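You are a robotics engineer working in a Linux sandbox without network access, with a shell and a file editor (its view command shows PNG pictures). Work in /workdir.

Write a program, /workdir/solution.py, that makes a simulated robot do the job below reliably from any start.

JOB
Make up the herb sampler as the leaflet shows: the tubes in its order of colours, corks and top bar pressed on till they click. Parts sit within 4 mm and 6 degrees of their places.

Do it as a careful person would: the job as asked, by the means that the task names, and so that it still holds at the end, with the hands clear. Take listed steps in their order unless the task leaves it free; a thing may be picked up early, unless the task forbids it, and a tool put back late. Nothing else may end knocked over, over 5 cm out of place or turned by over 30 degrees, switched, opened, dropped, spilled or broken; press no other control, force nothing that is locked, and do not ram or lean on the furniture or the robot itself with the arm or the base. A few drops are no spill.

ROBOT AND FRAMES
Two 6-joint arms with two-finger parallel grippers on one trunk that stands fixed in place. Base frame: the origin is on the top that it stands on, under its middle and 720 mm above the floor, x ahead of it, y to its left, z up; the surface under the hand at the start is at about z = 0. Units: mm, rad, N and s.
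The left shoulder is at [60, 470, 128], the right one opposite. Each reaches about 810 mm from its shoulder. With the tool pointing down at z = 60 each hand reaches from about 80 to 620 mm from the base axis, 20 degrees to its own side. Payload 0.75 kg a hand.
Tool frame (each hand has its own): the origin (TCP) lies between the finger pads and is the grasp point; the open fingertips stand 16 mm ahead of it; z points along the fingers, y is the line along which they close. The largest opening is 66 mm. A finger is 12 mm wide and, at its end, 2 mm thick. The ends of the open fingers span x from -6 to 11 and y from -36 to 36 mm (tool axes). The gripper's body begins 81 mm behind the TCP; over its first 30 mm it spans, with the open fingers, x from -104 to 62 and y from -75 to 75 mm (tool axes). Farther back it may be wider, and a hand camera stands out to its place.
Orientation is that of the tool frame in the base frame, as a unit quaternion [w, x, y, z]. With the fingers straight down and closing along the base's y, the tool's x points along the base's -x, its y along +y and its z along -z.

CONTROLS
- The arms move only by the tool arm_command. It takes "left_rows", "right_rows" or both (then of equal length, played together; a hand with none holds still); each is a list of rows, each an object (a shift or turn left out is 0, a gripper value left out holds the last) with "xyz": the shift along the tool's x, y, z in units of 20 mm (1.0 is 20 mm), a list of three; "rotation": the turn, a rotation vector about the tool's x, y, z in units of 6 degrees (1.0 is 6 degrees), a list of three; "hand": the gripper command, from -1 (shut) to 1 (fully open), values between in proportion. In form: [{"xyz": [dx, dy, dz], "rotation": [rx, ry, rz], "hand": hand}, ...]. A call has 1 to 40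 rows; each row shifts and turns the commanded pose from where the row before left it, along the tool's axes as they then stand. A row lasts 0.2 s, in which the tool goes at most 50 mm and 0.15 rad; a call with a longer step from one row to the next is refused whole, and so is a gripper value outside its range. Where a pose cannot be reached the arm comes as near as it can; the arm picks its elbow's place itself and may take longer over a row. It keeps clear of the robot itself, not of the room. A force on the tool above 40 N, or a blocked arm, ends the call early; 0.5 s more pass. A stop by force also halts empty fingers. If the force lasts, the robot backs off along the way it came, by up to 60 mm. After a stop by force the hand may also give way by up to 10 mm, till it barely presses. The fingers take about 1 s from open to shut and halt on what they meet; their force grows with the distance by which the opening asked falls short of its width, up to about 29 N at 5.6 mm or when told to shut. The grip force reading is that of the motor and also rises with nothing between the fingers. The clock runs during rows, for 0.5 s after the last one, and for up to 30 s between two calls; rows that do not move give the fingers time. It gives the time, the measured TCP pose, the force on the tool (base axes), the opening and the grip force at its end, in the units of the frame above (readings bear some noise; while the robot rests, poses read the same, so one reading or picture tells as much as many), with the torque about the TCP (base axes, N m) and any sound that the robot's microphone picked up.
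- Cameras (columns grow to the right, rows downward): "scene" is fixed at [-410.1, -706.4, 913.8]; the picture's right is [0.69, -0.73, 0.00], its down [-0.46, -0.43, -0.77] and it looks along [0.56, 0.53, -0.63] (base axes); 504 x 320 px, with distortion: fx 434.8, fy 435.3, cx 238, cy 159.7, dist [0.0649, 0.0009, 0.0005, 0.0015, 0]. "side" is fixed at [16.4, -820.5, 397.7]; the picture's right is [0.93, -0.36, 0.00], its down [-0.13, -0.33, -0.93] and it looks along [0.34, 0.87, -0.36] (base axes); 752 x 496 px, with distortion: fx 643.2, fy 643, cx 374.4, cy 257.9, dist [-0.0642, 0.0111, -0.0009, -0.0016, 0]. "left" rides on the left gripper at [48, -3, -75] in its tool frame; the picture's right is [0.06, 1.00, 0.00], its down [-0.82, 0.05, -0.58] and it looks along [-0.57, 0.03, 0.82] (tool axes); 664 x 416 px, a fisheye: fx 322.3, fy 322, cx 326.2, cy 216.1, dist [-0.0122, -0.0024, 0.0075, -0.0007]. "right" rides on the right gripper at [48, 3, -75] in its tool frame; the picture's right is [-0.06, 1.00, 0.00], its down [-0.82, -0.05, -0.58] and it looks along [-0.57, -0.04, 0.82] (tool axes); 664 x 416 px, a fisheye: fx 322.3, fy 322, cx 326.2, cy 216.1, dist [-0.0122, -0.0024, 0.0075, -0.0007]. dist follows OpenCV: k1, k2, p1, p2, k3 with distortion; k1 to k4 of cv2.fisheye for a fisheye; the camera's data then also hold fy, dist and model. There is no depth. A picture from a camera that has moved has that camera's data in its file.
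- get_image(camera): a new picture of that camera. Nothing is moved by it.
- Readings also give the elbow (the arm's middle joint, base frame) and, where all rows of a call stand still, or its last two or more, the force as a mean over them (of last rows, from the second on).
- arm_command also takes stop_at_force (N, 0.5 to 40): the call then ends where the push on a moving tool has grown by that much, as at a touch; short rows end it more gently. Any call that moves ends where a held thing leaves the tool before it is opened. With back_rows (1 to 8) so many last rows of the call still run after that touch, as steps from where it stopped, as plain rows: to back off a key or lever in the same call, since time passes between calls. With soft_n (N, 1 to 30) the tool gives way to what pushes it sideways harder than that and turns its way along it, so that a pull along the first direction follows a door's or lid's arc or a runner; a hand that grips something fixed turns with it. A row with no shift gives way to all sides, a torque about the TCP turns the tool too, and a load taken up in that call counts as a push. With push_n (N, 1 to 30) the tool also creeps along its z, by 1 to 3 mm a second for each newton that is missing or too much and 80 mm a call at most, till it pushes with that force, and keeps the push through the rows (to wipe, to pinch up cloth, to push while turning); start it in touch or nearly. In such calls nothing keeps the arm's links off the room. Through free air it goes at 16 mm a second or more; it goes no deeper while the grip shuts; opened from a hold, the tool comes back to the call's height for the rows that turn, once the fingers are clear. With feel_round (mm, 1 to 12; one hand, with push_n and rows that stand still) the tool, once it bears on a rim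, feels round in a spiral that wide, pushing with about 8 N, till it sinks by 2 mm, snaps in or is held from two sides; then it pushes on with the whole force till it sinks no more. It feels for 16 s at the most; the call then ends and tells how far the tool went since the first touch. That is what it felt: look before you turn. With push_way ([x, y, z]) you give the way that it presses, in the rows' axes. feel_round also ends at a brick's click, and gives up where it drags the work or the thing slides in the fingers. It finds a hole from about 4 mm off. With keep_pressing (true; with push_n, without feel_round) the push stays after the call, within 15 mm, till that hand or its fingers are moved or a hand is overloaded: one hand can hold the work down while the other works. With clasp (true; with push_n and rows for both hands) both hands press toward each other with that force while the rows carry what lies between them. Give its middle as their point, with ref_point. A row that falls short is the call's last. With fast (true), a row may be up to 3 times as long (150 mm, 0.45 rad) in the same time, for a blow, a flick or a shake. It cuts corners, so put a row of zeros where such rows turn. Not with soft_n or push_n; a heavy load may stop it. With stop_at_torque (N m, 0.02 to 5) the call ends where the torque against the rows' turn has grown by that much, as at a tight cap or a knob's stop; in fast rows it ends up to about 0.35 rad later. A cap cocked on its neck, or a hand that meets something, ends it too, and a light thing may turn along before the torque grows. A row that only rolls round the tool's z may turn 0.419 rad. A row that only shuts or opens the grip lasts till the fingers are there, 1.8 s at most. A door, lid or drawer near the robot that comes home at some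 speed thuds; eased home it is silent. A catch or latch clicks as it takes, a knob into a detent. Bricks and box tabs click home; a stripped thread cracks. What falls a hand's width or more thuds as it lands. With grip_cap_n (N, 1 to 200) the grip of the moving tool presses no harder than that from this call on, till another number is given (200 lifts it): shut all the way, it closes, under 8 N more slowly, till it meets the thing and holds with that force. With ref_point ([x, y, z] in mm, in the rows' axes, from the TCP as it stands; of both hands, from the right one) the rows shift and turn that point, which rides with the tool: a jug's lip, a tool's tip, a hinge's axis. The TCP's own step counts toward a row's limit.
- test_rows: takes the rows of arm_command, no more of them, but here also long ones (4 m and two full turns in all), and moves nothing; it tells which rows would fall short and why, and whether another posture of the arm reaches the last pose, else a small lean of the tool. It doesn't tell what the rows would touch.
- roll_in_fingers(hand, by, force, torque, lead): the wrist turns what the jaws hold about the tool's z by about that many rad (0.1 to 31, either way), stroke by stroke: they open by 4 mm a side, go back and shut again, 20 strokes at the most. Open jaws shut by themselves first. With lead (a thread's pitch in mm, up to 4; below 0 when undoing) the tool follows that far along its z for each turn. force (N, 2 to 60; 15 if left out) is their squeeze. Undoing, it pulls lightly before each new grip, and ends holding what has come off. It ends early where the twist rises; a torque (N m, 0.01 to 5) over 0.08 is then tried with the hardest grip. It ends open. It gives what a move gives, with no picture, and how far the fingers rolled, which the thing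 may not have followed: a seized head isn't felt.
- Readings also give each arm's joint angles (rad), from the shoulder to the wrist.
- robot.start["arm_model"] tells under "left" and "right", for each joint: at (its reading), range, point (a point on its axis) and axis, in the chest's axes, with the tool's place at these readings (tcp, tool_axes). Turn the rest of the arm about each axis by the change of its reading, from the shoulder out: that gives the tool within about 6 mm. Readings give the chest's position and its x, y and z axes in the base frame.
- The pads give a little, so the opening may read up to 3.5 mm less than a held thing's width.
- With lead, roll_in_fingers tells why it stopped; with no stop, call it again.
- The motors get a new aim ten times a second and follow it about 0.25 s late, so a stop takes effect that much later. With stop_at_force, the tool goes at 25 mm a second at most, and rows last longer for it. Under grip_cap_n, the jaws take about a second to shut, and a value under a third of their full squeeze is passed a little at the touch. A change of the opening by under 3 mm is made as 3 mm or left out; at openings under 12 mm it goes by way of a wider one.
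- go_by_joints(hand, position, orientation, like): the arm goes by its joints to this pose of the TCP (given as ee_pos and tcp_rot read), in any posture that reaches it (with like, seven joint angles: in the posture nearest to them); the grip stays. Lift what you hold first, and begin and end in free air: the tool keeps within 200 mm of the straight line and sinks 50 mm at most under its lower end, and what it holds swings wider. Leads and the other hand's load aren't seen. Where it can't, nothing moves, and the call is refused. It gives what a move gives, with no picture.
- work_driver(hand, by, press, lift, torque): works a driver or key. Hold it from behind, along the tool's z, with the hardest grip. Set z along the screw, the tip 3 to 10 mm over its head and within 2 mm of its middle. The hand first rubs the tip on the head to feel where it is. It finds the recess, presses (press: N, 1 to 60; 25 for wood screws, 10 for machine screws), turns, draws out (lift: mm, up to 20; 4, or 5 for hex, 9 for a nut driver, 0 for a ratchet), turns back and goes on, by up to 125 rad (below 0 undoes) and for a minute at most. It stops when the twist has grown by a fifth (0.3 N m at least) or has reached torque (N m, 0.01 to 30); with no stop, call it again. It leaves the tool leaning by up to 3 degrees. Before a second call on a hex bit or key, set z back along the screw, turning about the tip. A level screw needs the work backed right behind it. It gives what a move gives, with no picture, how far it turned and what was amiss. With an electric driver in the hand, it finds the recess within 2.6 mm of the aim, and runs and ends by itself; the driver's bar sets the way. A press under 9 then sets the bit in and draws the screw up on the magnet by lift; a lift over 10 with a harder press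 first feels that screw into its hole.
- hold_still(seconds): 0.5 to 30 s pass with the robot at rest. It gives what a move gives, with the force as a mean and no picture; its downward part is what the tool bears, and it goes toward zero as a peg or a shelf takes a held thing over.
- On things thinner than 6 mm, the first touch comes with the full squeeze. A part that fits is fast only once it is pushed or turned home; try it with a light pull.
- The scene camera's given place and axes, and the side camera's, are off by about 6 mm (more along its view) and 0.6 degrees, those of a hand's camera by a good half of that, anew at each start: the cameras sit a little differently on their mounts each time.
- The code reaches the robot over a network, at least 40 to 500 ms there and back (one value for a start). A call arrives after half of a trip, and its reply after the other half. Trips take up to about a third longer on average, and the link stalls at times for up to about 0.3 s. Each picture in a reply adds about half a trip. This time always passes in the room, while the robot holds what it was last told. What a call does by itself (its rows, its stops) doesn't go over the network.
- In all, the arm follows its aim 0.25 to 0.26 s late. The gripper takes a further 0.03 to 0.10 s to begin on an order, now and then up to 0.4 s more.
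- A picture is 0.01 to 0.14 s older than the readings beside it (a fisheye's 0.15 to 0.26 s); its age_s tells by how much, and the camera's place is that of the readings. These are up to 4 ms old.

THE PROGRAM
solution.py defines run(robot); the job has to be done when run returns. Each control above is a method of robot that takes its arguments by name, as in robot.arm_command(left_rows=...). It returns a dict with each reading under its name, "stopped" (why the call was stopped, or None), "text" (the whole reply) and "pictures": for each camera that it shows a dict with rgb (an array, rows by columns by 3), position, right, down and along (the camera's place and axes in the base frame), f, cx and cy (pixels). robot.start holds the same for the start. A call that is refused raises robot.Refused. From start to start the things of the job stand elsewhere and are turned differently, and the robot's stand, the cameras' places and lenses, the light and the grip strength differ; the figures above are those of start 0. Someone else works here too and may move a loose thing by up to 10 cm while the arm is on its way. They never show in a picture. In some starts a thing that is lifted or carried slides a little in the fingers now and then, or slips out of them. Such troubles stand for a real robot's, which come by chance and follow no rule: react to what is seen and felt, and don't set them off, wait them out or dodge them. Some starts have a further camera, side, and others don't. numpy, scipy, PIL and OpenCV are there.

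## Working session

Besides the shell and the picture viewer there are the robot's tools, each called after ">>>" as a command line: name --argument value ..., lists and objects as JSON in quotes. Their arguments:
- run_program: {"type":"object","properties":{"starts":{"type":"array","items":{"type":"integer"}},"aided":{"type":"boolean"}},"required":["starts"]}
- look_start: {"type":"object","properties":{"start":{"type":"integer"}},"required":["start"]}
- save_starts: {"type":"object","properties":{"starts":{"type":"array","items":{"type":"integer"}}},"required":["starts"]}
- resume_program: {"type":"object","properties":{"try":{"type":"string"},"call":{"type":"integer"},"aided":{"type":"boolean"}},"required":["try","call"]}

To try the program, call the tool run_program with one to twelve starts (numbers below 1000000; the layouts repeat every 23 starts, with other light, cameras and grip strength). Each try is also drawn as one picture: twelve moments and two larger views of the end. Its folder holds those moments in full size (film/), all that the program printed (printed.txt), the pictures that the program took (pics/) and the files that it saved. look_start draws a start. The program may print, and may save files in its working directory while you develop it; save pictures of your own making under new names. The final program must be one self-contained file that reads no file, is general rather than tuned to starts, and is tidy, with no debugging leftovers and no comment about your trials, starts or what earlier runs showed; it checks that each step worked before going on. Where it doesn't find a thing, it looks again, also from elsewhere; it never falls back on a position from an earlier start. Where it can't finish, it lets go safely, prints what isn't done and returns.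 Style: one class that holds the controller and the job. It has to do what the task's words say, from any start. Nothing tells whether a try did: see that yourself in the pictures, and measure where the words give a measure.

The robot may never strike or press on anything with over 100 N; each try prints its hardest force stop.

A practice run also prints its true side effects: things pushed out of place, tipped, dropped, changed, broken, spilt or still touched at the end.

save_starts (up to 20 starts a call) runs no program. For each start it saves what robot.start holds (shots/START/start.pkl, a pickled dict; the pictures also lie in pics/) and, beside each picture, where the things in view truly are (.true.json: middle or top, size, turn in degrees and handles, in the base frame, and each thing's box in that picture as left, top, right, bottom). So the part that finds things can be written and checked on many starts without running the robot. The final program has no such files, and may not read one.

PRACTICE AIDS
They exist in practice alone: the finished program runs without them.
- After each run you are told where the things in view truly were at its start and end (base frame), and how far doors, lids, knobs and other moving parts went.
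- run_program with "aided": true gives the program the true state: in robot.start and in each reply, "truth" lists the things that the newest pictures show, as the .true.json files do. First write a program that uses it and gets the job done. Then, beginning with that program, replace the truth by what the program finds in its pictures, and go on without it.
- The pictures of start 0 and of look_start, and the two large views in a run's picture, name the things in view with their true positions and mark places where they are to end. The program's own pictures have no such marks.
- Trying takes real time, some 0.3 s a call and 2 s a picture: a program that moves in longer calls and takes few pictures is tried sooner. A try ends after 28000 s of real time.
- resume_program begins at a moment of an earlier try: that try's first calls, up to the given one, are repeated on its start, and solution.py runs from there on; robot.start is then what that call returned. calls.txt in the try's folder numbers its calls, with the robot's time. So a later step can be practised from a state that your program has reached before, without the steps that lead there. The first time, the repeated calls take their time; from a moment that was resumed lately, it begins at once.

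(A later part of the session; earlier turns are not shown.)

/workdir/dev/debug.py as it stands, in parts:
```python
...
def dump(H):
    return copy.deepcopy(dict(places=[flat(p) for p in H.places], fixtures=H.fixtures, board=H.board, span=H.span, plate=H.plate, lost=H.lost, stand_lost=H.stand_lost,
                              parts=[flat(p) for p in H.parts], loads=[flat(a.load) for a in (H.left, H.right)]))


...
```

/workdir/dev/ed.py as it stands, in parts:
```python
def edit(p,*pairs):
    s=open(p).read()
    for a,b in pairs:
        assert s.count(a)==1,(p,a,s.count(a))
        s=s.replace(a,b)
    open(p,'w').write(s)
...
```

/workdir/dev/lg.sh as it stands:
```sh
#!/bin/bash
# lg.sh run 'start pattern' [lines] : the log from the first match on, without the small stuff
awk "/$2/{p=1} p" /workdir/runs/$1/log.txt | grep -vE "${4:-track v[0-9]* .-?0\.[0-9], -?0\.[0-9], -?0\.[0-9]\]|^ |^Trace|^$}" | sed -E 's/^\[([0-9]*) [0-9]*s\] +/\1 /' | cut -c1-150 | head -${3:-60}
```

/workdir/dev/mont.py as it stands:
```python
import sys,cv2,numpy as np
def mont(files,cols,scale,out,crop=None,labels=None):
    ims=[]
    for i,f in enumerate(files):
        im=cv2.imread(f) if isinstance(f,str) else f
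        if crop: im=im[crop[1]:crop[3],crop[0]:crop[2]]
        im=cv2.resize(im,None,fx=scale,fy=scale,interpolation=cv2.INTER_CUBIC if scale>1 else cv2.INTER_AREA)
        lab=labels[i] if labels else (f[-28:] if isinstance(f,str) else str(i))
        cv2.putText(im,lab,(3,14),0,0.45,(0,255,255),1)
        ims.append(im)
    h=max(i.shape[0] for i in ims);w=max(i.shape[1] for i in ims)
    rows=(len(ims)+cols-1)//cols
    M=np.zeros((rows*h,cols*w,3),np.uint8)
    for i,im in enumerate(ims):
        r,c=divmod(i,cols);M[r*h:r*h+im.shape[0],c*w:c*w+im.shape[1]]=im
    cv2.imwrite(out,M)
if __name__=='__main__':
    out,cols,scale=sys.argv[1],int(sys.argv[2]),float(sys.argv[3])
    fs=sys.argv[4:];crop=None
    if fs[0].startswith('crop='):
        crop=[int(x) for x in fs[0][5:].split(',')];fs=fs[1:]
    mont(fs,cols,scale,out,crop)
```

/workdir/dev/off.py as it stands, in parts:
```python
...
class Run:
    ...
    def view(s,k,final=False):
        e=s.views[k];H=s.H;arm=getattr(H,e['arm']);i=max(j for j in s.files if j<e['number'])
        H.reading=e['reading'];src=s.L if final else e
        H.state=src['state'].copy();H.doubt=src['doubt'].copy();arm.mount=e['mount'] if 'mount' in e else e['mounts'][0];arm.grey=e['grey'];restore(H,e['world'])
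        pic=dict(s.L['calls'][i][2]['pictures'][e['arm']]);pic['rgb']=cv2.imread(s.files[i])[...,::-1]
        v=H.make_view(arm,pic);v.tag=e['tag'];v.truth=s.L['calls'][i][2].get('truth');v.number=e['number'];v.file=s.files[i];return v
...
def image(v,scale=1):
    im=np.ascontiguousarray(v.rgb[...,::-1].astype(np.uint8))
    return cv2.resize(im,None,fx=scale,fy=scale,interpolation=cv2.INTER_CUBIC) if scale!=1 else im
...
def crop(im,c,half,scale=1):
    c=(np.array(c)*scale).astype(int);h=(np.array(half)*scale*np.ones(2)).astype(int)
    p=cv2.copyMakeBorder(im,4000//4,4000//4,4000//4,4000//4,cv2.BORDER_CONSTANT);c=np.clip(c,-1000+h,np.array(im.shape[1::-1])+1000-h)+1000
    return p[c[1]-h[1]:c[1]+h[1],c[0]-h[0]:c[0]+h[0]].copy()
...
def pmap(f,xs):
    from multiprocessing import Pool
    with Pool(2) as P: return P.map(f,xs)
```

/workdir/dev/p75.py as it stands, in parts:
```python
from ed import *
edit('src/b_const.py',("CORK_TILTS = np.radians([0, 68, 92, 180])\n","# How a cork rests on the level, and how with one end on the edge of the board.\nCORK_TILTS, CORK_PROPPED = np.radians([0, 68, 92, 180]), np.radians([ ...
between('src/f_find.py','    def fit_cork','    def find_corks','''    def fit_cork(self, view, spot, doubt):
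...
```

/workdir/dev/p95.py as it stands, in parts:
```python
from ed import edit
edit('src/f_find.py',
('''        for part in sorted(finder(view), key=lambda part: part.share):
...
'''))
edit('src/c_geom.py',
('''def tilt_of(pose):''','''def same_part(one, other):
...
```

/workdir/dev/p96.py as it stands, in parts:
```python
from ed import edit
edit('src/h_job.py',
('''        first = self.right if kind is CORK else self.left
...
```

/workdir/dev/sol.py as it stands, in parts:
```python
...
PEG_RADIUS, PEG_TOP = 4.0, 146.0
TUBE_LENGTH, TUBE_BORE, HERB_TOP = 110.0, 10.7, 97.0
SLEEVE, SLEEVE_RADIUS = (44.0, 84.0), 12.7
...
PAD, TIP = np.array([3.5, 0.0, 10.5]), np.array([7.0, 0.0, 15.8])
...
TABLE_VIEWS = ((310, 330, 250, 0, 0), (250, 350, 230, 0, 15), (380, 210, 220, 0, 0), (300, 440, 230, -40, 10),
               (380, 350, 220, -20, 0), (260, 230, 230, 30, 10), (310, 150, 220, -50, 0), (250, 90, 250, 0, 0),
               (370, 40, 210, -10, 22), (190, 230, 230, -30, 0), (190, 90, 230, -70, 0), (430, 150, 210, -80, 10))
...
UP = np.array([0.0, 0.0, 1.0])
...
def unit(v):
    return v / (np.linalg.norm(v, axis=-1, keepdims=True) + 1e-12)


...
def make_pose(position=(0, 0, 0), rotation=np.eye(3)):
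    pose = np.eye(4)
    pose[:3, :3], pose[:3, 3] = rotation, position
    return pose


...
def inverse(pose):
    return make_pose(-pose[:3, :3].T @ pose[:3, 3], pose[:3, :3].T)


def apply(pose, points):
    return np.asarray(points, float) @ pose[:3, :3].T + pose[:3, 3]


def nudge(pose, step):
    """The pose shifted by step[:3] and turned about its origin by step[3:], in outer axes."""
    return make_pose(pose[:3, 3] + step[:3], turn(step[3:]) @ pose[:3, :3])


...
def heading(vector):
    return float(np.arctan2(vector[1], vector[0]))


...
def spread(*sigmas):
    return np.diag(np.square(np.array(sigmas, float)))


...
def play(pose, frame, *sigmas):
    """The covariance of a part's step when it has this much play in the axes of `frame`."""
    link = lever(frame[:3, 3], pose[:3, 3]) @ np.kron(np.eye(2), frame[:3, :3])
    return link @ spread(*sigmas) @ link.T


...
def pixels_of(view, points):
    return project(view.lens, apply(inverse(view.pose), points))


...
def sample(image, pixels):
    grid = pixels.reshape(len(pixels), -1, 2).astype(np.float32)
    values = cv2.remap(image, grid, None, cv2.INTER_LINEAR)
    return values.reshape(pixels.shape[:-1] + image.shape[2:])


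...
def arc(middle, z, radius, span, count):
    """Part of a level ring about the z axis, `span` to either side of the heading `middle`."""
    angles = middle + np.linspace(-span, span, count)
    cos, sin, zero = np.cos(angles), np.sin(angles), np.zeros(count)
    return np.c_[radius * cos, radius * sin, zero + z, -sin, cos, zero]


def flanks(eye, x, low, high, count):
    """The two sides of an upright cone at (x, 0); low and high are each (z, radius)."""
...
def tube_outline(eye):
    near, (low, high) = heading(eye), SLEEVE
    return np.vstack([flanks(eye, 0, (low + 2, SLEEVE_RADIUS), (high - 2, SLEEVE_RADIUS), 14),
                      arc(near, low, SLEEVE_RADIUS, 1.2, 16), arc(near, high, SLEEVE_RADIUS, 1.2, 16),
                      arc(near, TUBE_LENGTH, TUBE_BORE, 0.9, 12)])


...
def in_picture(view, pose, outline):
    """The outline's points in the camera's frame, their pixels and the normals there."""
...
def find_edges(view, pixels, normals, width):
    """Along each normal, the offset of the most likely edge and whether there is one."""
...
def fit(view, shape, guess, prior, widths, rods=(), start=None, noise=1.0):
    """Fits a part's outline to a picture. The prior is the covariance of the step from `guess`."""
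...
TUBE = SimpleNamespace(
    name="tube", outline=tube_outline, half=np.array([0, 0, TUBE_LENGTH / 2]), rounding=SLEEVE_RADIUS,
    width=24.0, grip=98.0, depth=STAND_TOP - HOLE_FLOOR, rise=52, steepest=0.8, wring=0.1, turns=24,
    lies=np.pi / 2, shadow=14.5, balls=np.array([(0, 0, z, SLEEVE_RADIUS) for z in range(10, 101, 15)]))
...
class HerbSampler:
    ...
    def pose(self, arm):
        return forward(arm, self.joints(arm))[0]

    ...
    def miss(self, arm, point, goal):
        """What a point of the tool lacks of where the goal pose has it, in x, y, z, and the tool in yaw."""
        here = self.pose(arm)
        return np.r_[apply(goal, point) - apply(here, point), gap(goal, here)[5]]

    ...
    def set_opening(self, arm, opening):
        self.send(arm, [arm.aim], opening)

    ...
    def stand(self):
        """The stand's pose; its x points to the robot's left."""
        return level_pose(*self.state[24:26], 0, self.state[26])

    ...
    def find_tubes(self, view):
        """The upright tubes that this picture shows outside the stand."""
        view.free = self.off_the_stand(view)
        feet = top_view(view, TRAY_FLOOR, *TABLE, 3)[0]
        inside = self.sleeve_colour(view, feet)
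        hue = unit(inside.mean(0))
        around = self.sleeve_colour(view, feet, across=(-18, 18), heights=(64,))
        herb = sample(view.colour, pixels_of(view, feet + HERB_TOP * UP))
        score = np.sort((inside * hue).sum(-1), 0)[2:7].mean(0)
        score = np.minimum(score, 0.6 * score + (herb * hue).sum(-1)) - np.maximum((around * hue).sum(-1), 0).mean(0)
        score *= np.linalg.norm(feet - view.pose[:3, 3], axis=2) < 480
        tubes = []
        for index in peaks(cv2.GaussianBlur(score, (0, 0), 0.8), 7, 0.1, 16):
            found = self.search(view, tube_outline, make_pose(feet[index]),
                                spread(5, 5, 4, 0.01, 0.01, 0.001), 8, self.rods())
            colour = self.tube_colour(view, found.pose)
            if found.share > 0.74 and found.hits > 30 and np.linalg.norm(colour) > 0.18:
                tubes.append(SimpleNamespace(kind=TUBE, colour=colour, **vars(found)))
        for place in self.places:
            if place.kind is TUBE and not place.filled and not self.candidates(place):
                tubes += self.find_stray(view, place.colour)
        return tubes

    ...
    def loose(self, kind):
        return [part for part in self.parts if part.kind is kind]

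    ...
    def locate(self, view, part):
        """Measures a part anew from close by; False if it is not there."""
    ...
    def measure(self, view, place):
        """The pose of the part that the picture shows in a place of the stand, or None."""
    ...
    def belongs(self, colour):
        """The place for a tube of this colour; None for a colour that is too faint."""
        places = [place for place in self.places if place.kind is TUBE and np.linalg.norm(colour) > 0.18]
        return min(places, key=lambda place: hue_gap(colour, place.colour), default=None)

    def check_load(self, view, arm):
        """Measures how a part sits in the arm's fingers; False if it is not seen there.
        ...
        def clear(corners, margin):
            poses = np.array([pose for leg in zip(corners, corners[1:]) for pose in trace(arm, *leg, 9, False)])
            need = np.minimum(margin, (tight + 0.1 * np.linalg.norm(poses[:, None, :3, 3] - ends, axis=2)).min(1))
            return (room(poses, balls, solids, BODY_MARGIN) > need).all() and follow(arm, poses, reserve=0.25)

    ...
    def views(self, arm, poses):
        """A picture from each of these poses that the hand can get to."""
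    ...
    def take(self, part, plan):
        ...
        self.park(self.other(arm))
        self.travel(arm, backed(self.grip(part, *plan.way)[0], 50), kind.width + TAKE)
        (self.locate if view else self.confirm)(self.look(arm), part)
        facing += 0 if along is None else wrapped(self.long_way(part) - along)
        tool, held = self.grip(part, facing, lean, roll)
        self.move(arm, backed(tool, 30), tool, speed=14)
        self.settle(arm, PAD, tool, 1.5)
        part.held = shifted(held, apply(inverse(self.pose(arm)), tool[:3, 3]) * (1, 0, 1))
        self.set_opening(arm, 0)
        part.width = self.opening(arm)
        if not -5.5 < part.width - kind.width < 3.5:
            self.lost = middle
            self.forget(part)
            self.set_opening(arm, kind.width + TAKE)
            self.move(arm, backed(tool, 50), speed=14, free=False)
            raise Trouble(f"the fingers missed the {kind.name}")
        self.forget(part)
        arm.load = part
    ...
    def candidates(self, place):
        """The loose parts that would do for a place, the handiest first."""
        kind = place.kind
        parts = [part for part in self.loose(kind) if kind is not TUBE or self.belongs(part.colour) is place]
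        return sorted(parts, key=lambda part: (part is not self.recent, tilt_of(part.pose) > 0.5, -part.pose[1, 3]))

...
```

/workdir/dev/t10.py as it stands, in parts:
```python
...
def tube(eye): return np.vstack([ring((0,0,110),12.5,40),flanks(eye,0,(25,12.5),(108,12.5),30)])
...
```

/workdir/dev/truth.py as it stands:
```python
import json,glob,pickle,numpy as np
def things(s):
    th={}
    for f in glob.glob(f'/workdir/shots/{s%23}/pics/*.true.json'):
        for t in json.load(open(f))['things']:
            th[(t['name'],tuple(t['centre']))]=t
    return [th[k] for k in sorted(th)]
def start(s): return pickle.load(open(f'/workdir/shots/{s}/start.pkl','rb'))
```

View /tmp/a.png

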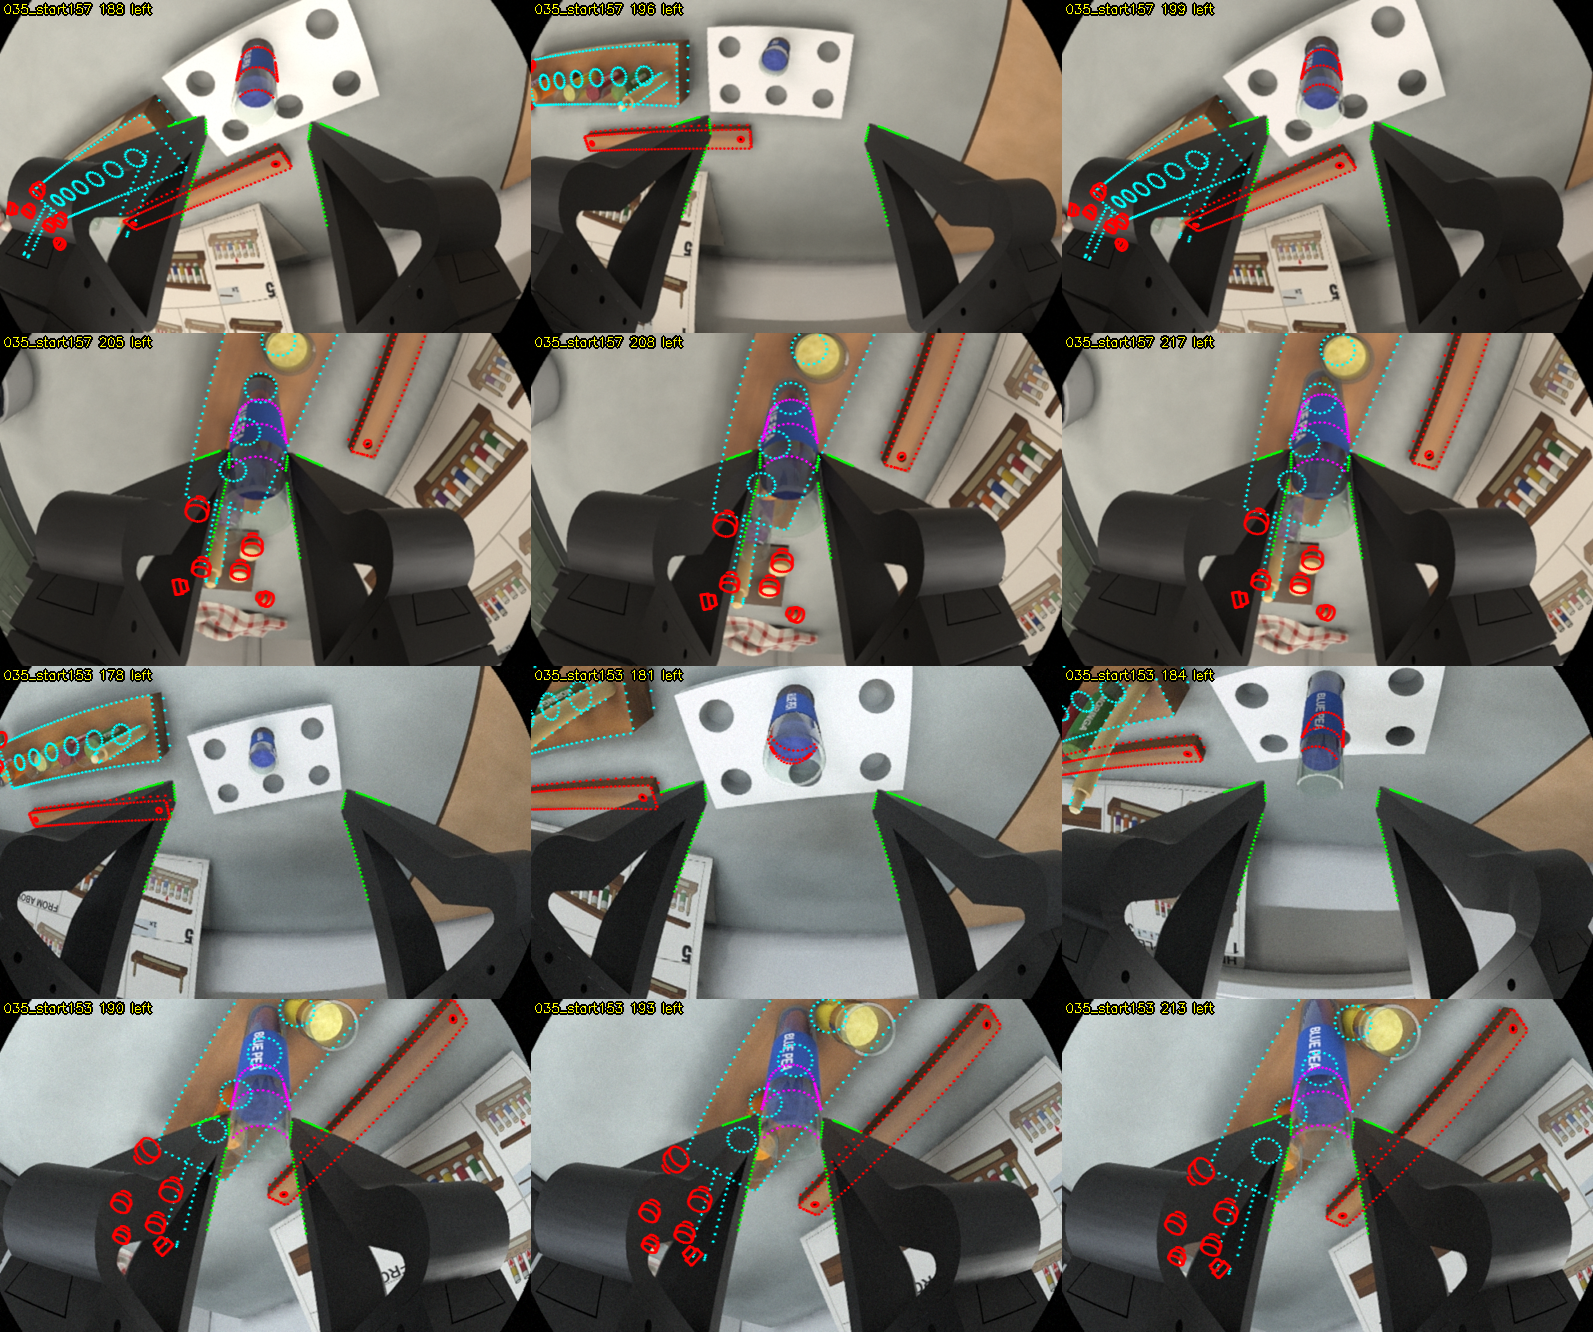

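```bash
cd /workdir/dev
./lg.sh 035_start156 'put top bar' 22 '^ |^Trace|^$|CHECK'; rm -f /tmp/a.png; python3 show.py 2 0.8 035_start156:480,484,493,515; grep -n "" ../runs/035_start156/calls.txt | sed -n '478,490p' | cut -c1-100
```

```text
472 > put top bar
475 track v475 [0.1, 0.5, 0.0][0.0, 0.0, -0.0] fit(58 0.95)
475 > take top bar([443.2, 18.2, 7.4] t0) plan(L [272, 18, 0] c2)
478 locate v478 top bar([444.1, 12.9, 6.8] t0) -> True
480 ease [-3.8, 1.9, -13.1, -0.5] -> [-3.8, 2.1, -13.0, 0.1]
481 ease [-3.8, 2.1, -13.0, 0.1] -> [-3.6, 2.1, -13.0, 0.5]
482 ease [-3.6, 2.1, -13.0, 0.5] -> [-3.5, 2.1, -13.1, 0.7]
483 ease [-3.5, 2.1, -13.1, 0.7] -> [-3.4, 2.2, -13.2, 0.0]
484 ease [-3.4, 2.2, -13.2, 0.0] -> [-2.1, 2.1, -13.5, -0.2]
485 ease [-2.1, 2.1, -13.5, -0.2] -> [-1.9, 2.1, -13.5, 0.2]
486 opening 0 0.0 25.3
487 opening 48.00 47.5 0.1
488 TROUBLE in take top bar([443.2, 18.2, 7.4] t0) plan(L [272, 18, 0] c2) : the fingers missed the top bar
488 > recover 
490 > put top bar
493 find_bars v493 -> []
497 find_bars v497 -> []
501 find_bars v501 -> []
505 find_bars v505 -> []
509 find_bars v509 -> [top bar([467.2, -61.8, 8.9] t0)]
513 track v513 [-0.1, 0.1, -0.0][-0.0, 0.0, -0.0] fit(60 1.00)
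513 > take top bar([467.2, -61.8, 8.9] t0) plan(R [100, 18, 0] c10)
478:478 846.5 s get_image
479:479 849.6 s arm_command
480:480 851.8 s arm_command
481:481 854.0 s arm_command
482:482 856.3 s arm_command
483:483 858.6 s arm_command
484:484 860.8 s arm_command
485:485 863.1 s arm_command
486:486 864.5 s arm_command
487:487 866.0 s arm_command
488:488 868.2 s arm_command
489:489 869.1 s go_by_joints
490:490 870.0 s go_by_joints
```

View /tmp/a.png

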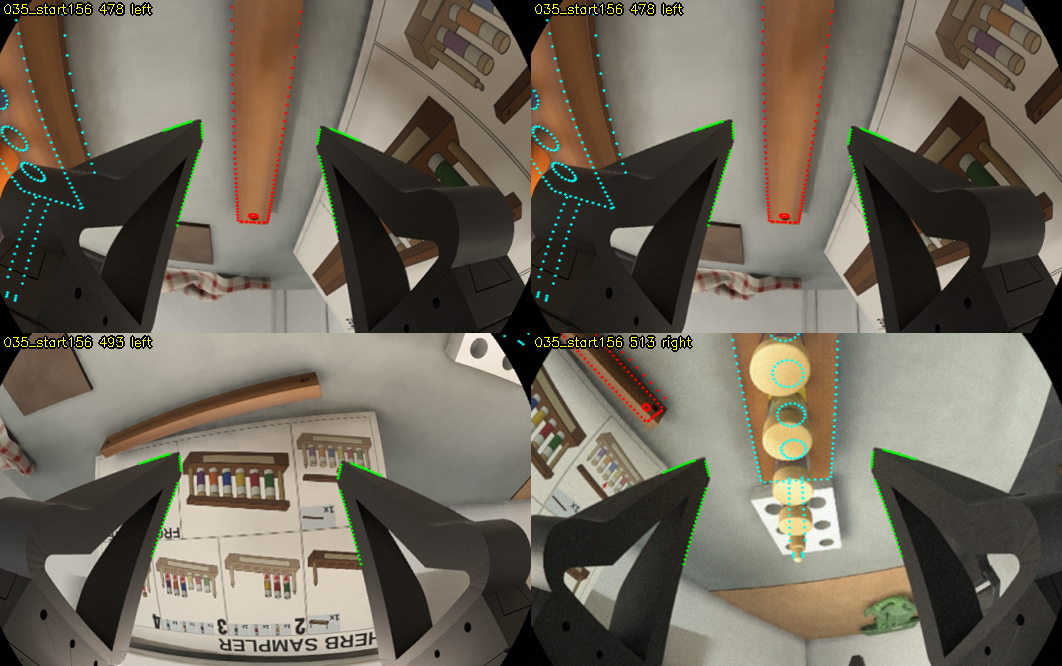

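```bash
cd /workdir/dev
cat > t96.py <<'E'
import re,glob,numpy as np,collections
rows=[]
for f in sorted(glob.glob('/workdir/runs/0[23]*/log.txt')):
    if int(f.split('/')[3][:3])<26: continue
    state=None
    for l in open(f):
        if '> take' in l: state=dict(f=f.split('/')[3],kind=l.split('take ')[1][:4],e=[],n=l.split()[0],what=l.split('take ')[1].strip())
        elif state and ' ease ' in l:
            a,b=[eval(x) for x in re.findall(r'\[[-\d., ]+\]',l)[-2:]];state['e'].append((a,b))
        elif state and 'opening 0' in l: state['w']=float(l.split()[-2]);rows.append(state);state=None
        elif state and 'TROUBLE' in l: state=None
print(len(rows))
for kind in ('tube','cork','top '):
    R=[r for r in rows if r['kind']==kind and r['e']]
    a=np.array([r['e'][0][0] for r in R]);b=np.array([r['e'][-1][1] for r in R])
    print(kind,len(R),'first z',np.percentile(a[:,2],[0,1,10,50,90,99,100]).round(1),'last z',np.percentile(b[:,2],[0,1,10,50,90,99,100]).round(1),'last xy',np.percentile(np.hypot(b[:,0],b[:,1]),[90,99,100]).round(1))
for r in rows:
    if r['e'] and (r['e'][-1][1][2]<-3.5 or r['e'][0][0][2]<-7): print(r['f'],r['n'],r['what'][:70],r['e'][0][0],r['e'][-1][1],r['w'])
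E
python3 t96.py
```

```text
1518
tube 76 first z [-2.3 -2.2 -1.   0.1  1.4  3.2  3.6] last z [-1.6 -1.5 -0.9  0.   0.8  1.5  1.5] last xy [1.2 1.3 1.5]
cork 245 first z [-6.3 -4.2 -1.5  0.   2.   2.8  3.3] last z [-6.2 -2.4 -1.1  0.1  1.2  1.8  2. ] last xy [1.3 1.9 2.5]
top  42 first z [-13.1 -10.8  -4.1  -1.7   1.8   2.5   2.6] last z [-13.5  -9.6  -3.4   0.2   1.6   1.8   1.8] last xy [1.5 3.  3.1]
026_start47 [484 top bar([418.2, -24.1, 9.0] t0) plan(L [272, 26, -13] c20) [-3.5, 0.1, -7.5, -0.3] [-3.0, -0.9, -4.1, -0.6] 31.7
029_start95 [518 cork([401.4, -247.7, 14.0] t178) plan(R [48, 50, 0] c19) [-2.7, -2.5, -4.3, 0.4] [-2.5, -0.3, -4.3, 0.7] 25.1
030_start107 [1390 cork([292.1, -143.9, 9.9] t92) plan(R [346, 26, 0] c10) [0.2, -2.5, -6.3, -1.5] [-1.8, -1.1, -6.2, 0.1] 22.0
031_start116 [482 top bar([415.6, -24.2, 8.8] t0) plan(L [272, 26, -13] c24) [-1.8, 0.4, -3.1, -1.1] [-1.5, 0.1, -3.6, 0.7] 31.3
035_start156 [475 top bar([443.2, 18.2, 7.4] t0) plan(L [272, 18, 0] c2) [-3.8, 1.9, -13.1, -0.5] [-1.9, 2.1, -13.5, 0.2] 0.0
```

```bash
cd /workdir/dev; cat > t97.py <<'E'
"""hit rates of further edges of a tube, at the poses that the runs found"""
from off import *
def extra(eye):
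    near=heading(eye)
    return dict(low=arc(near,44,12.7,1.2,16),high=arc(near,84,12.7,1.2,16),mouth=arc(near,110,10.7,.9,12),flank=flanks(eye,0,(46,12.7),(82,12.7),14),
      herb=arc(near,97,10.7,1.0,12),herbfar=arc(near+np.pi,97,10.7,1.0,12),far107=arc(near+np.pi,110,10.7,1.2,12),far12=arc(near+np.pi,110,12,1.2,12),near12=arc(near,110,12,1.2,12),
      gl_hi=flanks(eye,0,(99,12),(109,12),5),herb_hi=flanks(eye,0,(86,10.7),(96,10.7),5),herb_lo=flanks(eye,0,(28,10.7),(42,10.7),5),gl_lo=flanks(eye,0,(28,12),(42,12),5))
def one(path):
    R=Run(path);out=[]
    for k,e in enumerate(R.views[:-1]):
        w=R.views[k+1]['world'];i=e['arm']=='right';ld=e['world']['loads'][i]
        if ld and ld['kind']=='tube' and w['loads'][i]:
            if k%2: continue
            v=R.view(k);H=R.H;arm=v.arm;pose=v.tool@w['loads'][i]['held'];what='held';col=ld['colour']
        elif e['tag']=='take' and not ld and w['loads'][i] and w['loads'][i]['kind']=='tube':
            v=R.view(k);pose=w['loads'][i]['pose'];what='take';col=w['loads'][i]['colour']
        else: continue
        f=fit(v,tube_outline,pose,spread(1,1,1,.01,.01,.001),(3,2))
        res={}
        for name,o in extra(apply(inverse(f.pose),v.pose[:3,3])).items():
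            if not len(o): continue
            _,px,n=in_picture(v,f.pose,o);s=sample(v.clear,px)>.9
            if s.sum()<3: continue
            off,fd=find_edges(v,px[s],n[s],2);res[name]=((fd&(abs(off)<.9)).mean(),np.median(off[fd]) if fd.any() else np.nan,s.mean())
        sight=unit(v.pose[:3,3]-apply(f.pose,64*UP))@f.pose[:3,2]
        out.append(dict(path=path,k=k,what=what,pose=f.pose,share=f.share,hits=f.hits,res=res,hue=round(np.degrees(heading(col))),angle=np.degrees(np.arccos(sight)),colour=col))
    return out
if __name__=='__main__':
    paths=[p for p in sorted(glob.glob('/workdir/runs/03[15]_*')) if not p.endswith(('153','157'))]
    D=sum(pmap(one,paths),[]);pickle.dump(D,open('tubes.pkl','wb'))
    for what in ('take','held'):
        S=[d for d in D if d['what']==what];print(what,len(S),'share',np.percentile([d['share'] for d in S],[0,2,10,50]).round(2),'angle',np.percentile([d['angle'] for d in S],[0,10,50,100]).round())
        for name in extra(np.array([50.,0,200])):
            a=np.array([d['res'][name] for d in S if name in d['res']])
            if len(a): print('  %-8s n%3d hit p10 %.2f mean %.2f off %.2f+-%.2f seen %.2f'%(name,len(a),np.percentile(a[:,0],10),a[:,0].mean(),np.nanmean(a[:,1]),np.nanstd(a[:,1]),a[:,2].mean()))
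E
time python3 t97.py
```

```text
take 132 share [0.81 0.83 0.86 0.9 ] angle [22. 23. 24. 51.]
  low      n132 hit p10 0.75 mean 0.85 off -0.02+-0.06 seen 1.00
  high     n132 hit p10 0.69 mean 0.80 off -0.16+-0.24 seen 1.00
  mouth    n132 hit p10 0.83 mean 0.96 off 0.07+-0.09 seen 1.00
  flank    n132 hit p10 0.90 mean 0.97 off 0.02+-0.05 seen 1.00
  herb     n132 hit p10 0.08 mean 0.29 off -0.37+-0.69 seen 1.00
  herbfar  n132 hit p10 0.00 mean 0.13 off -0.03+-0.95 seen 1.00
  far107   n132 hit p10 0.50 mean 0.88 off 0.02+-0.42 seen 1.00
  far12    n132 hit p10 0.17 mean 0.65 off -0.53+-0.42 seen 1.00
  near12   n132 hit p10 0.33 mean 0.63 off -0.42+-0.41 seen 1.00
  gl_hi    n132 hit p10 0.20 mean 0.44 off -0.04+-0.52 seen 1.00
  herb_hi  n132 hit p10 0.30 mean 0.58 off -0.06+-0.58 seen 1.00
  herb_lo  n132 hit p10 0.00 mean 0.18 off 0.08+-1.00 seen 1.00
  gl_lo    n132 hit p10 0.20 mean 0.52 off -0.06+-0.33 seen 1.00
held 83 share [0.69 0.76 0.79 0.88] angle [25. 28. 30. 54.]
  low      n 83 hit p10 0.75 mean 0.89 off 0.06+-0.10 seen 1.00
  high     n 83 hit p10 0.62 mean 0.81 off -0.10+-0.20 seen 1.00
  mouth    n 83 hit p10 0.50 mean 0.82 off 0.04+-0.20 seen 0.97
  flank    n 83 hit p10 0.82 mean 0.92 off -0.02+-0.08 seen 1.00
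  herb     n 83 hit p10 0.08 mean 0.20 off 0.04+-0.75 seen 1.00
  herbfar  n 83 hit p10 0.00 mean 0.16 off 0.02+-0.85 seen 1.00
  far107   n 83 hit p10 0.17 mean 0.42 off 0.16+-0.67 seen 0.99
  far12    n 83 hit p10 0.17 mean 0.47 off -0.37+-0.70 seen 0.93
  near12   n 83 hit p10 0.12 mean 0.50 off -0.22+-0.68 seen 0.63
  gl_hi    n  1 hit p10 0.33 mean 0.33 off -0.88+-0.00 seen 0.30
  herb_hi  n 79 hit p10 0.25 mean 0.51 off -0.12+-0.59 seen 0.58
  herb_lo  n 83 hit p10 0.10 mean 0.32 off 0.00+-0.71 seen 1.00
  gl_lo    n 83 hit p10 0.20 mean 0.42 off 0.21+-0.61 seen 1.00
real	0m7.182s
user	0m12.160s
sys	0m0.469s
```

```bash
cd /workdir/dev; cat > t98.py <<'E'
from off import *
D=pickle.load(open('tubes.pkl','rb'));cache={}
def view(d):
    if d['path'] not in cache: cache.clear();cache[d['path']]=Run(d['path'])
    return cache[d['path']].view(d['k'])
zs=np.arange(91,103,1.);rs=[10.2,10.7,11.2];T={}
ims=[]
for n,d in enumerate(D[::2]):
    v=view(d);near=heading(apply(inverse(d['pose']),v.pose[:3,3]))
    for side in (0,1):
      t=np.zeros((len(rs),len(zs)))
      for i,r in enumerate(rs):
        for j,z in enumerate(zs):
            _,px,nn=in_picture(v,d['pose'],arc(near+side*np.pi,z,r,1.0,12));off,fd=find_edges(v,px,nn,2);t[i,j]=(fd&(abs(off)<.9)).mean()
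      T.setdefault((d['what'],side),[]).append(t)
    if n%7==0 and len(ims)<12: ims.append(cv2.resize(crop(image(v),pixels_of(v,apply(d['pose'],85*UP)),(55,110)),None,fx=2,fy=2,interpolation=cv2.INTER_CUBIC))
print(zs)
for k,t in T.items(): print(k);print(np.mean(t,0).round(2))
cv2.imwrite('/tmp/a.png',np.vstack([np.hstack(ims[:6]),np.hstack(ims[6:12])]))
E
rm -f /tmp/a.png; python3 t98.py
```

```text
[ 91.  92.  93.  94.  95.  96.  97.  98.  99. 100. 101. 102.]
('take', 0)
[[0.56 0.16 0.37 0.51 0.37 0.23 0.22 0.26 0.31 0.32 0.29 0.29]
 [0.73 0.78 0.1  0.25 0.48 0.46 0.32 0.26 0.28 0.33 0.32 0.3 ]
 [0.14 0.8  0.77 0.23 0.17 0.37 0.45 0.36 0.28 0.31 0.29 0.31]]
('take', 1)
[[0.08 0.57 0.84 0.27 0.28 0.13 0.12 0.11 0.12 0.12 0.11 0.14]
 [0.45 0.85 0.28 0.24 0.19 0.11 0.12 0.12 0.14 0.11 0.13 0.13]
 [0.79 0.41 0.19 0.23 0.11 0.12 0.14 0.14 0.14 0.13 0.15 0.11]]
('held', 0)
[[0.52 0.13 0.25 0.35 0.16 0.19 0.22 0.19 0.18 0.2  0.18 0.18]
 [0.22 0.56 0.14 0.35 0.24 0.19 0.22 0.2  0.18 0.19 0.2  0.19]
 [0.2  0.25 0.43 0.16 0.35 0.17 0.19 0.25 0.26 0.27 0.26 0.27]]
('held', 1)
[[0.21 0.25 0.57 0.34 0.26 0.13 0.15 0.15 0.15 0.12 0.12 0.13]
 [0.12 0.83 0.14 0.47 0.16 0.15 0.16 0.15 0.15 0.14 0.12 0.11]
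 [0.51 0.33 0.45 0.15 0.15 0.14 0.15 0.14 0.14 0.14 0.12 0.13]]
```

View /tmp/a.png

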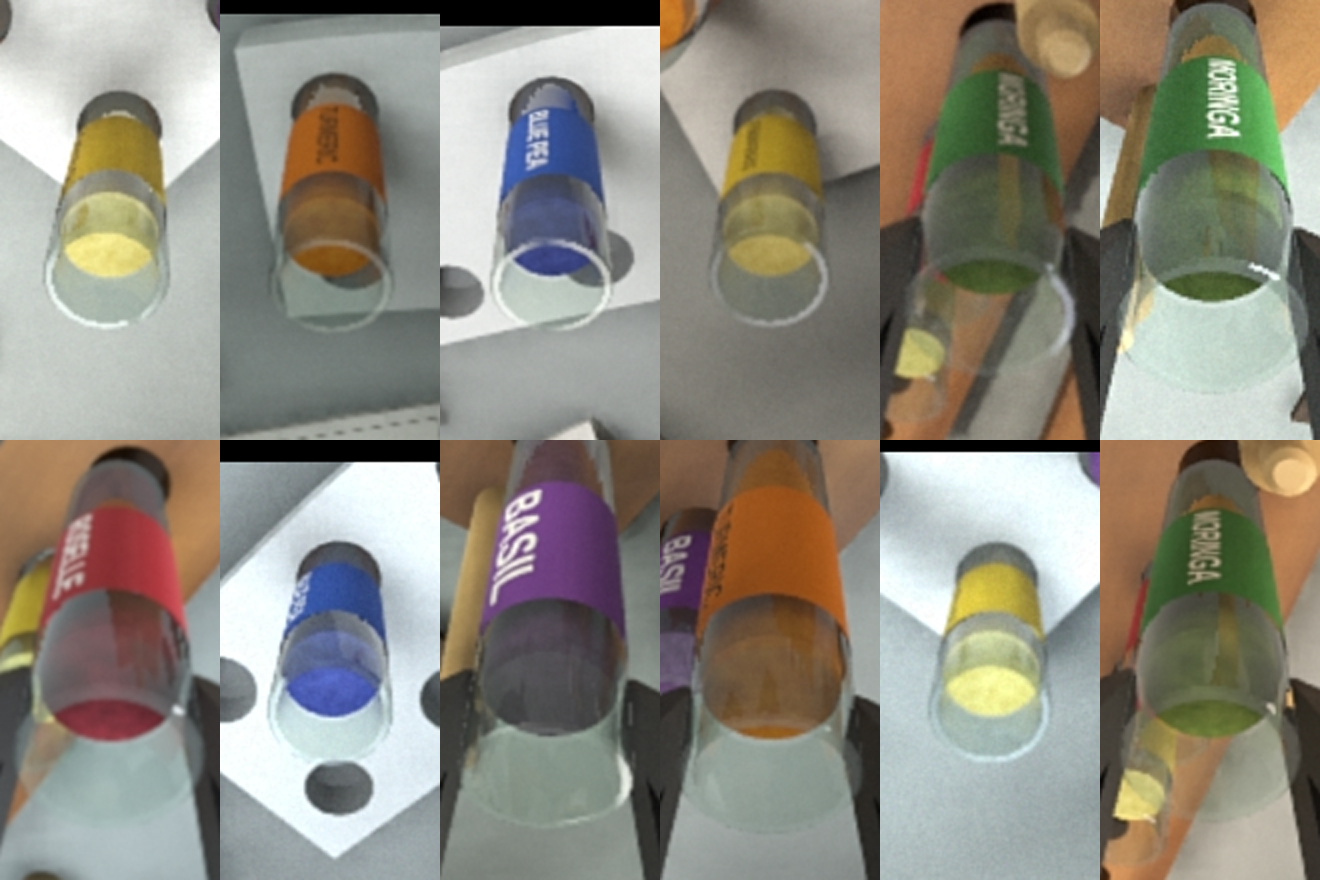

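```bash
cd /workdir/dev
cat > t99.py <<'E'
from off import *
D=pickle.load(open('tubes.pkl','rb'));cache={}
def view(d):
    if d['path'] not in cache: cache.clear();cache[d['path']]=Run(d['path'])
    return cache[d['path']].view(d['k'])
def base(eye):
    near=heading(eye)
    return [flanks(eye,0,(46,12.7),(82,12.7),14),arc(near,44,12.7,1.2,16),arc(near,84,12.7,1.2,16),arc(near,110,10.7,.9,12)]
def o0(eye): return np.vstack(base(eye))
def o1(eye): return np.vstack(base(eye)+[arc(heading(eye)+np.pi,92,10.7,1.0,16)])
def o2(eye): return np.vstack(base(eye)+[arc(heading(eye)+np.pi,92,10.7,1.0,16),arc(heading(eye)+np.pi,110,10.7,1.0,8)])
def o3(eye): return np.vstack(base(eye)+[arc(heading(eye)+np.pi,92,10.7,1.0,16),arc(heading(eye),92,10.7,.9,8)])
def one(d):
    v=view(d);out=[];rng=np.random.default_rng(1);P=d['pose'];g=P@make_pose(98*UP)
    guesses=[]
    for _ in range(30):
        step=rng.normal(size=6)*(6,6,7,.2,.2,0)*rng.choice([.4,1])
        if d['what']=='held': y=v.tool[:3,1];step[:3]-=y*(step[:3]@y);step[3:]=y*(step[3:]@y)*1.3
        guesses.append(nudge(g,step)@make_pose(-98*UP))
    for o in (o0,o1,o2,o3):
        right=fit(v,o,P,spread(2,2,2,.01,.01,.001),(3,2));wrong=[0]
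        for G in guesses:
            f=fit(v,o,G,play(G,G@make_pose(80*UP),5,5,4,.03,.03,.001),(9,6,4,3,2))
            if np.linalg.norm(apply(f.pose-right.pose,[(0,0,0),(0,0,100)]),axis=1).max()>7: wrong.append(f.share)
        out.append((right.share,max(wrong),np.linalg.norm((right.pose-P)[:3,3])))
    return out
if __name__=='__main__':
    S=D[::2];A=np.array(pmap(one,S))
    for what in ('take','held'):
        a=A[[d['what']==what for d in S]]
        for k in range(4): print(what,k,'right',np.percentile(a[:,k,0],[0,5,50]).round(2),'wrong',np.percentile(a[:,k,1],[50,90,100]).round(2),'margin',np.percentile(a[:,k,0]-a[:,k,1],[0,5,50]).round(2),'moved',np.percentile(a[:,k,2],[50,100]).round(1))
E
time python3 t99.py
```

```text
take 0 right [0.76 0.85 0.9 ] wrong [0.69 0.79 0.83] margin [0.06 0.08 0.22] moved [0.1 0.5]
take 1 right [0.7  0.83 0.91] wrong [0.61 0.68 0.77] margin [0.05 0.13 0.31] moved [0.5 2.3]
take 2 right [0.66 0.81 0.92] wrong [0.58 0.66 0.68] margin [0.03 0.21 0.32] moved [0.5 2.4]
take 3 right [0.74 0.81 0.92] wrong [0.6  0.68 0.73] margin [0.07 0.17 0.31] moved [0.4 2.4]
held 0 right [0.74 0.78 0.89] wrong [0.68 0.72 0.76] margin [0.   0.08 0.2 ] moved [0.1 0.5]
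held 1 right [0.65 0.71 0.9 ] wrong [0.64 0.7  0.75] margin [0.04 0.05 0.26] moved [0.2 1.4]
held 2 right [0.62 0.69 0.86] wrong [0.59 0.66 0.72] margin [0.06 0.12 0.26] moved [0.2 1.1]
held 3 right [0.62 0.71 0.87] wrong [0.59 0.69 0.74] margin [0.06 0.1  0.26] moved [0.3 1.5]
real	1m1.463s
user	1m55.158s
sys	0m1.050s
```

```bash
cd /workdir/dev; grep -E "load|carry|TROUBLE" ../runs/035_start157/log.txt | awk -F'[][ ]+' '$2>255 && $2<475' | sed -E 's/^\[([0-9]*) [0-9]*s\] +/\1 /' | cut -c1-70 | awk 'NR%2==0 || /carry|TROUB/' | paste - - | cut -c1-150; rm -f /tmp/a.png; python3 show.py 4 0.6 035_start157:290,380,400,430,450,462,470,476
```

```text
261 load v261 L True [0.1, 0.0, 0.3][-0.0, 0.2, 0.0]	277 load v277 L True [-1.3, 0.4, 1.6][-0.3, -1.5, 0.1]
283 TROUBLE in insert L [-21.0, 0.0, 10.0] : the tube does not go in	286 carry L [24] 52 0.80 -> 11
291 load v291 L True [0.5, -0.2, -0.3][-0.0, 0.5, 0.0]	307 load v307 L True [-0.1, -0.4, 0.4][0.3, -0.1, -0.1]
319 load v319 L False [0.0, 0.0, 0.0][0.0, 0.0, 0.0]	334 load v334 L True [0.1, 0.1, 0.4][-0.1, 0.2, 0.1]
349 load v349 L True [0.1, -0.2, 0.3][0.1, 0.1, -0.1]	365 load v365 L True [-0.1, -0.1, -0.3][0.0, -0.2, -0.0]
374 TROUBLE in insert L [-21.0, 0.0, 10.0] : the tube does not go in	377 carry L [24] 52 0.80 -> 10
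382 load v382 L True [0.6, 0.4, -0.9][-0.1, 0.2, 0.0]	399 load v399 L True [1.9, 0.4, -0.9][-0.3, 1.2, 0.1]
410 load v410 L True [-0.2, -0.1, -0.2][0.1, -0.2, -0.0]	424 load v424 L True [0.1, 0.1, 0.1][-0.0, 0.1, 0.0]
442 load v442 L True [2.3, 0.3, -1.6][-0.2, 1.6, 0.1]	458 load v458 L True [1.4, -0.1, -0.7][0.2, 1.1, -0.1]
465 TROUBLE in insert L [-21.0, 0.0, 10.0] : the tube does not go in	468 carry L [24] 52 0.80 -> 12
470 TROUBLE in insert L [-21.0, 0.0, 10.0] : the stand is not where it	
```

View /tmp/a.png

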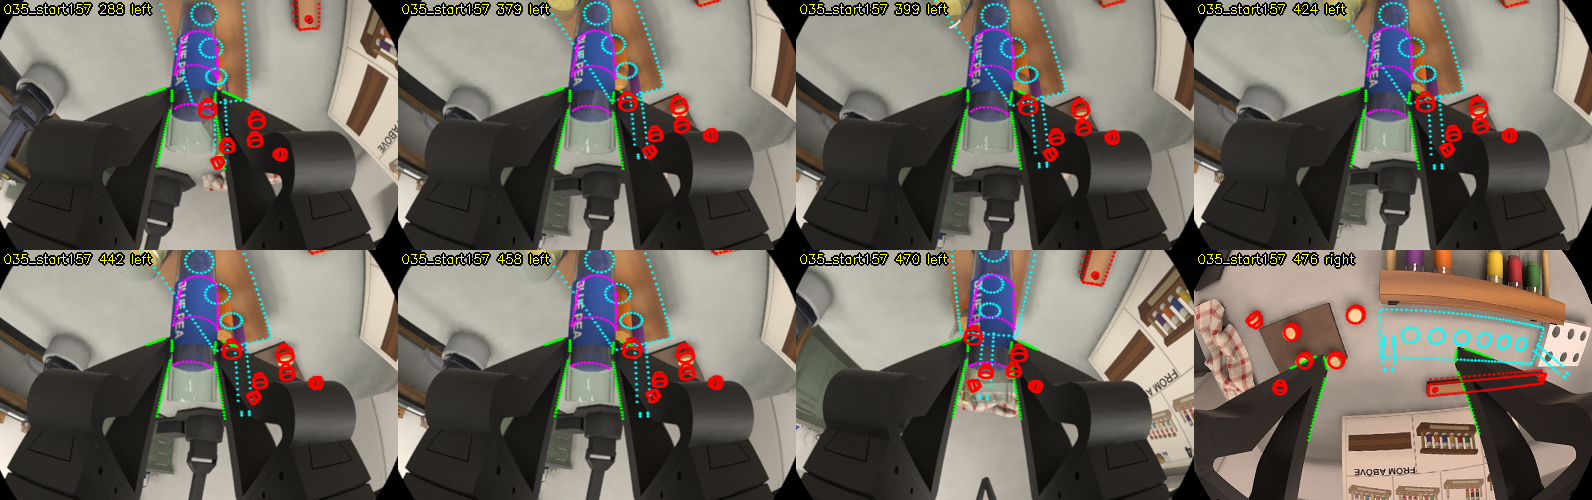

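```bash
cd /workdir/dev; cp -r src src_035; cp sol.py sol_035.py; cat > p97.py <<'E'
from ed import edit
edit('src/b_const.py',('110.0, 10.7, 97.0','110.0, 10.7, 92.0'))
edit('src/c_geom.py',
('''    near, (low, high) = heading(eye), SLEEVE
''','''    near, (low, high) = heading(eye), SLEEVE
    far = near + np.pi * (eye[2] > HERB_TOP)
'''),
('''                      arc(near, TUBE_LENGTH, TUBE_BORE, 0.9, 12)])''',
'''                      arc(near, TUBE_LENGTH, TUBE_BORE, 0.9, 12), arc(far, TUBE_LENGTH, TUBE_BORE, 1.0, 8),
                      arc(far, HERB_TOP, TUBE_BORE, 1.0, 16)])'''))
edit('src/f_find.py',
('''        for place in self.places:
            if place.kind is TUBE and not place.filled and not self.candidates(place):
''','''        met = [self.belongs(tube.colour) for tube in tubes + self.loose(TUBE)]
        for place in self.places:
            if place.kind is TUBE and not place.filled and all(place is not other for other in met):
'''))
edit('src/h_job.py',
('''        self.set_opening(arm, 0)
        part.width''','''        # Fingers that have landed on something would overturn it if they shut.
        if self.miss(arm, PAD, tool)[2] > -8:
            self.set_opening(arm, 0)
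        part.width'''))
E
python3 p97.py; ./build.sh none.py; cat > t100.py <<'E'
"""tube perception on recorded views; writes a table for the present sol.py"""
import sys
from off import *
if sys.argv[1]=='old':
    import sol,sol_035
    sol.tube_outline=sol.TUBE.outline=sol_035.tube_outline;sol.HERB_TOP=97.
def one(path):
    R=Run(path);out=[];first=None
    for k,e in enumerate(R.views[:-1]):
        w0,w=e['world'],R.views[k+1]['world'];i=e['arm']=='right';ld=w0['loads'][i]
        def view():
            v=R.view(k);H=R.H;H.state=R.views[k+1]['state'].copy();H.place(v);H.random=np.random.default_rng(0);return v,H
        if e['tag']=='survey_leaflet' and not w0['places']:
            v,H=view();out.append(('find',path,e['number'],[(t.pose,t.share,t.colour) for t in H.find_tubes(v)]))
        elif ld and ld['kind']=='tube' and w['loads'][i] and k%2:
            v,H=view();ok=H.check_load(v,v.arm);h=v.arm.load.held
            f=fit(v,TUBE.outline,v.tool@h,spread(.1,.1,.1,.001,.001,.001),(2,))
            out.append(('held',path,e['number'],ok,f.share,np.linalg.norm(apply(h-w['loads'][i]['held'],[(0,0,0),(0,0,100)]),axis=1).max(),h))
        elif e['tag']=='take' and not ld and w['loads'][i] and w['loads'][i]['kind']=='tube':
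            v,H=view();P=w['loads'][i]['pose'];t=min(H.loose(TUBE),key=lambda t:np.linalg.norm(t.pose-P));ok=H.locate(v,t)
            f=fit(v,TUBE.outline,t.pose,spread(.1,.1,.1,.001,.001,.001),(2,))
            out.append(('take',path,e['number'],ok,f.share,np.linalg.norm(apply(t.pose-P,[(0,0,0),(0,0,100)]),axis=1).max(),t.pose))
        elif e['tag']=='inspect':
            ps=[j for j,p in enumerate(w0['places']) if p['filled'] and not p['done']]
            if ps and ps[0]<6:
                v,H=view();p=H.places[ps[0]];m=H.measure(v,p);seat=H.stand()@p.seat
                f=fit(v,TUBE.outline,seat if m is None else m,spread(.1,.1,.1,.001,.001,.001),(2,))
                out.append(('meas',path,e['number'],m is not None,f.share,0 if m is None else np.linalg.norm(apply(m-seat,[(0,0,0),(0,0,100)]),axis=1).max(),m))
    return out
if __name__=='__main__':
    paths=[p for p in sorted(glob.glob('/workdir/runs/03[015]_*')) if not p.endswith(('153','157'))]
    D=sum(pmap(one,paths),[]);pickle.dump(D,open('t100_%s.pkl'%sys.argv[1],'wb'))
    F=[d[3] for d in D if d[0]=='find'];print('find',len(F),'tubes',sum(map(len,F)),'z',np.percentile([t[0][2,3] for f in F for t in f],[0,5,50,95,100]).round(1))
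    for what in ('take','held','meas'):
        a=np.array([d[3:6] for d in D if d[0]==what],float);print(what,len(a),'ok',a[:,0].sum(),'share',np.percentile(a[:,1],[0,2,10,50]).round(2),'diff',np.percentile(a[:,2],[50,90,99,100]).round(1))
E
python3 t100.py old; python3 t100.py new
```

```text
find 87 tubes 305 z [-1.9  0.4  4.7  6.9  9.9]
take 204 ok 204.0 share [0.76 0.83 0.86 0.9 ] diff [0.  0.  2.5 2.8]
held 106 ok 106.0 share [0.7  0.73 0.8  0.88] diff [0.  0.  4.9 6.1]
meas 233 ok 205.0 share [0.19 0.41 0.6  0.86] diff [1.3 2.6 5.1 9.9]
find 87 tubes 297 z [-1.2  1.2  3.5  5.9 13.4]
take 204 ok 204.0 share [0.77 0.83 0.88 0.93] diff [0.5 1.4 2.4 4.1]
held 106 ok 106.0 share [0.75 0.77 0.81 0.86] diff [0.4 1.2 5.9 6.6]
meas 233 ok 208.0 share [0.38 0.48 0.71 0.85] diff [0.9 1.6 3.  6.7]
```

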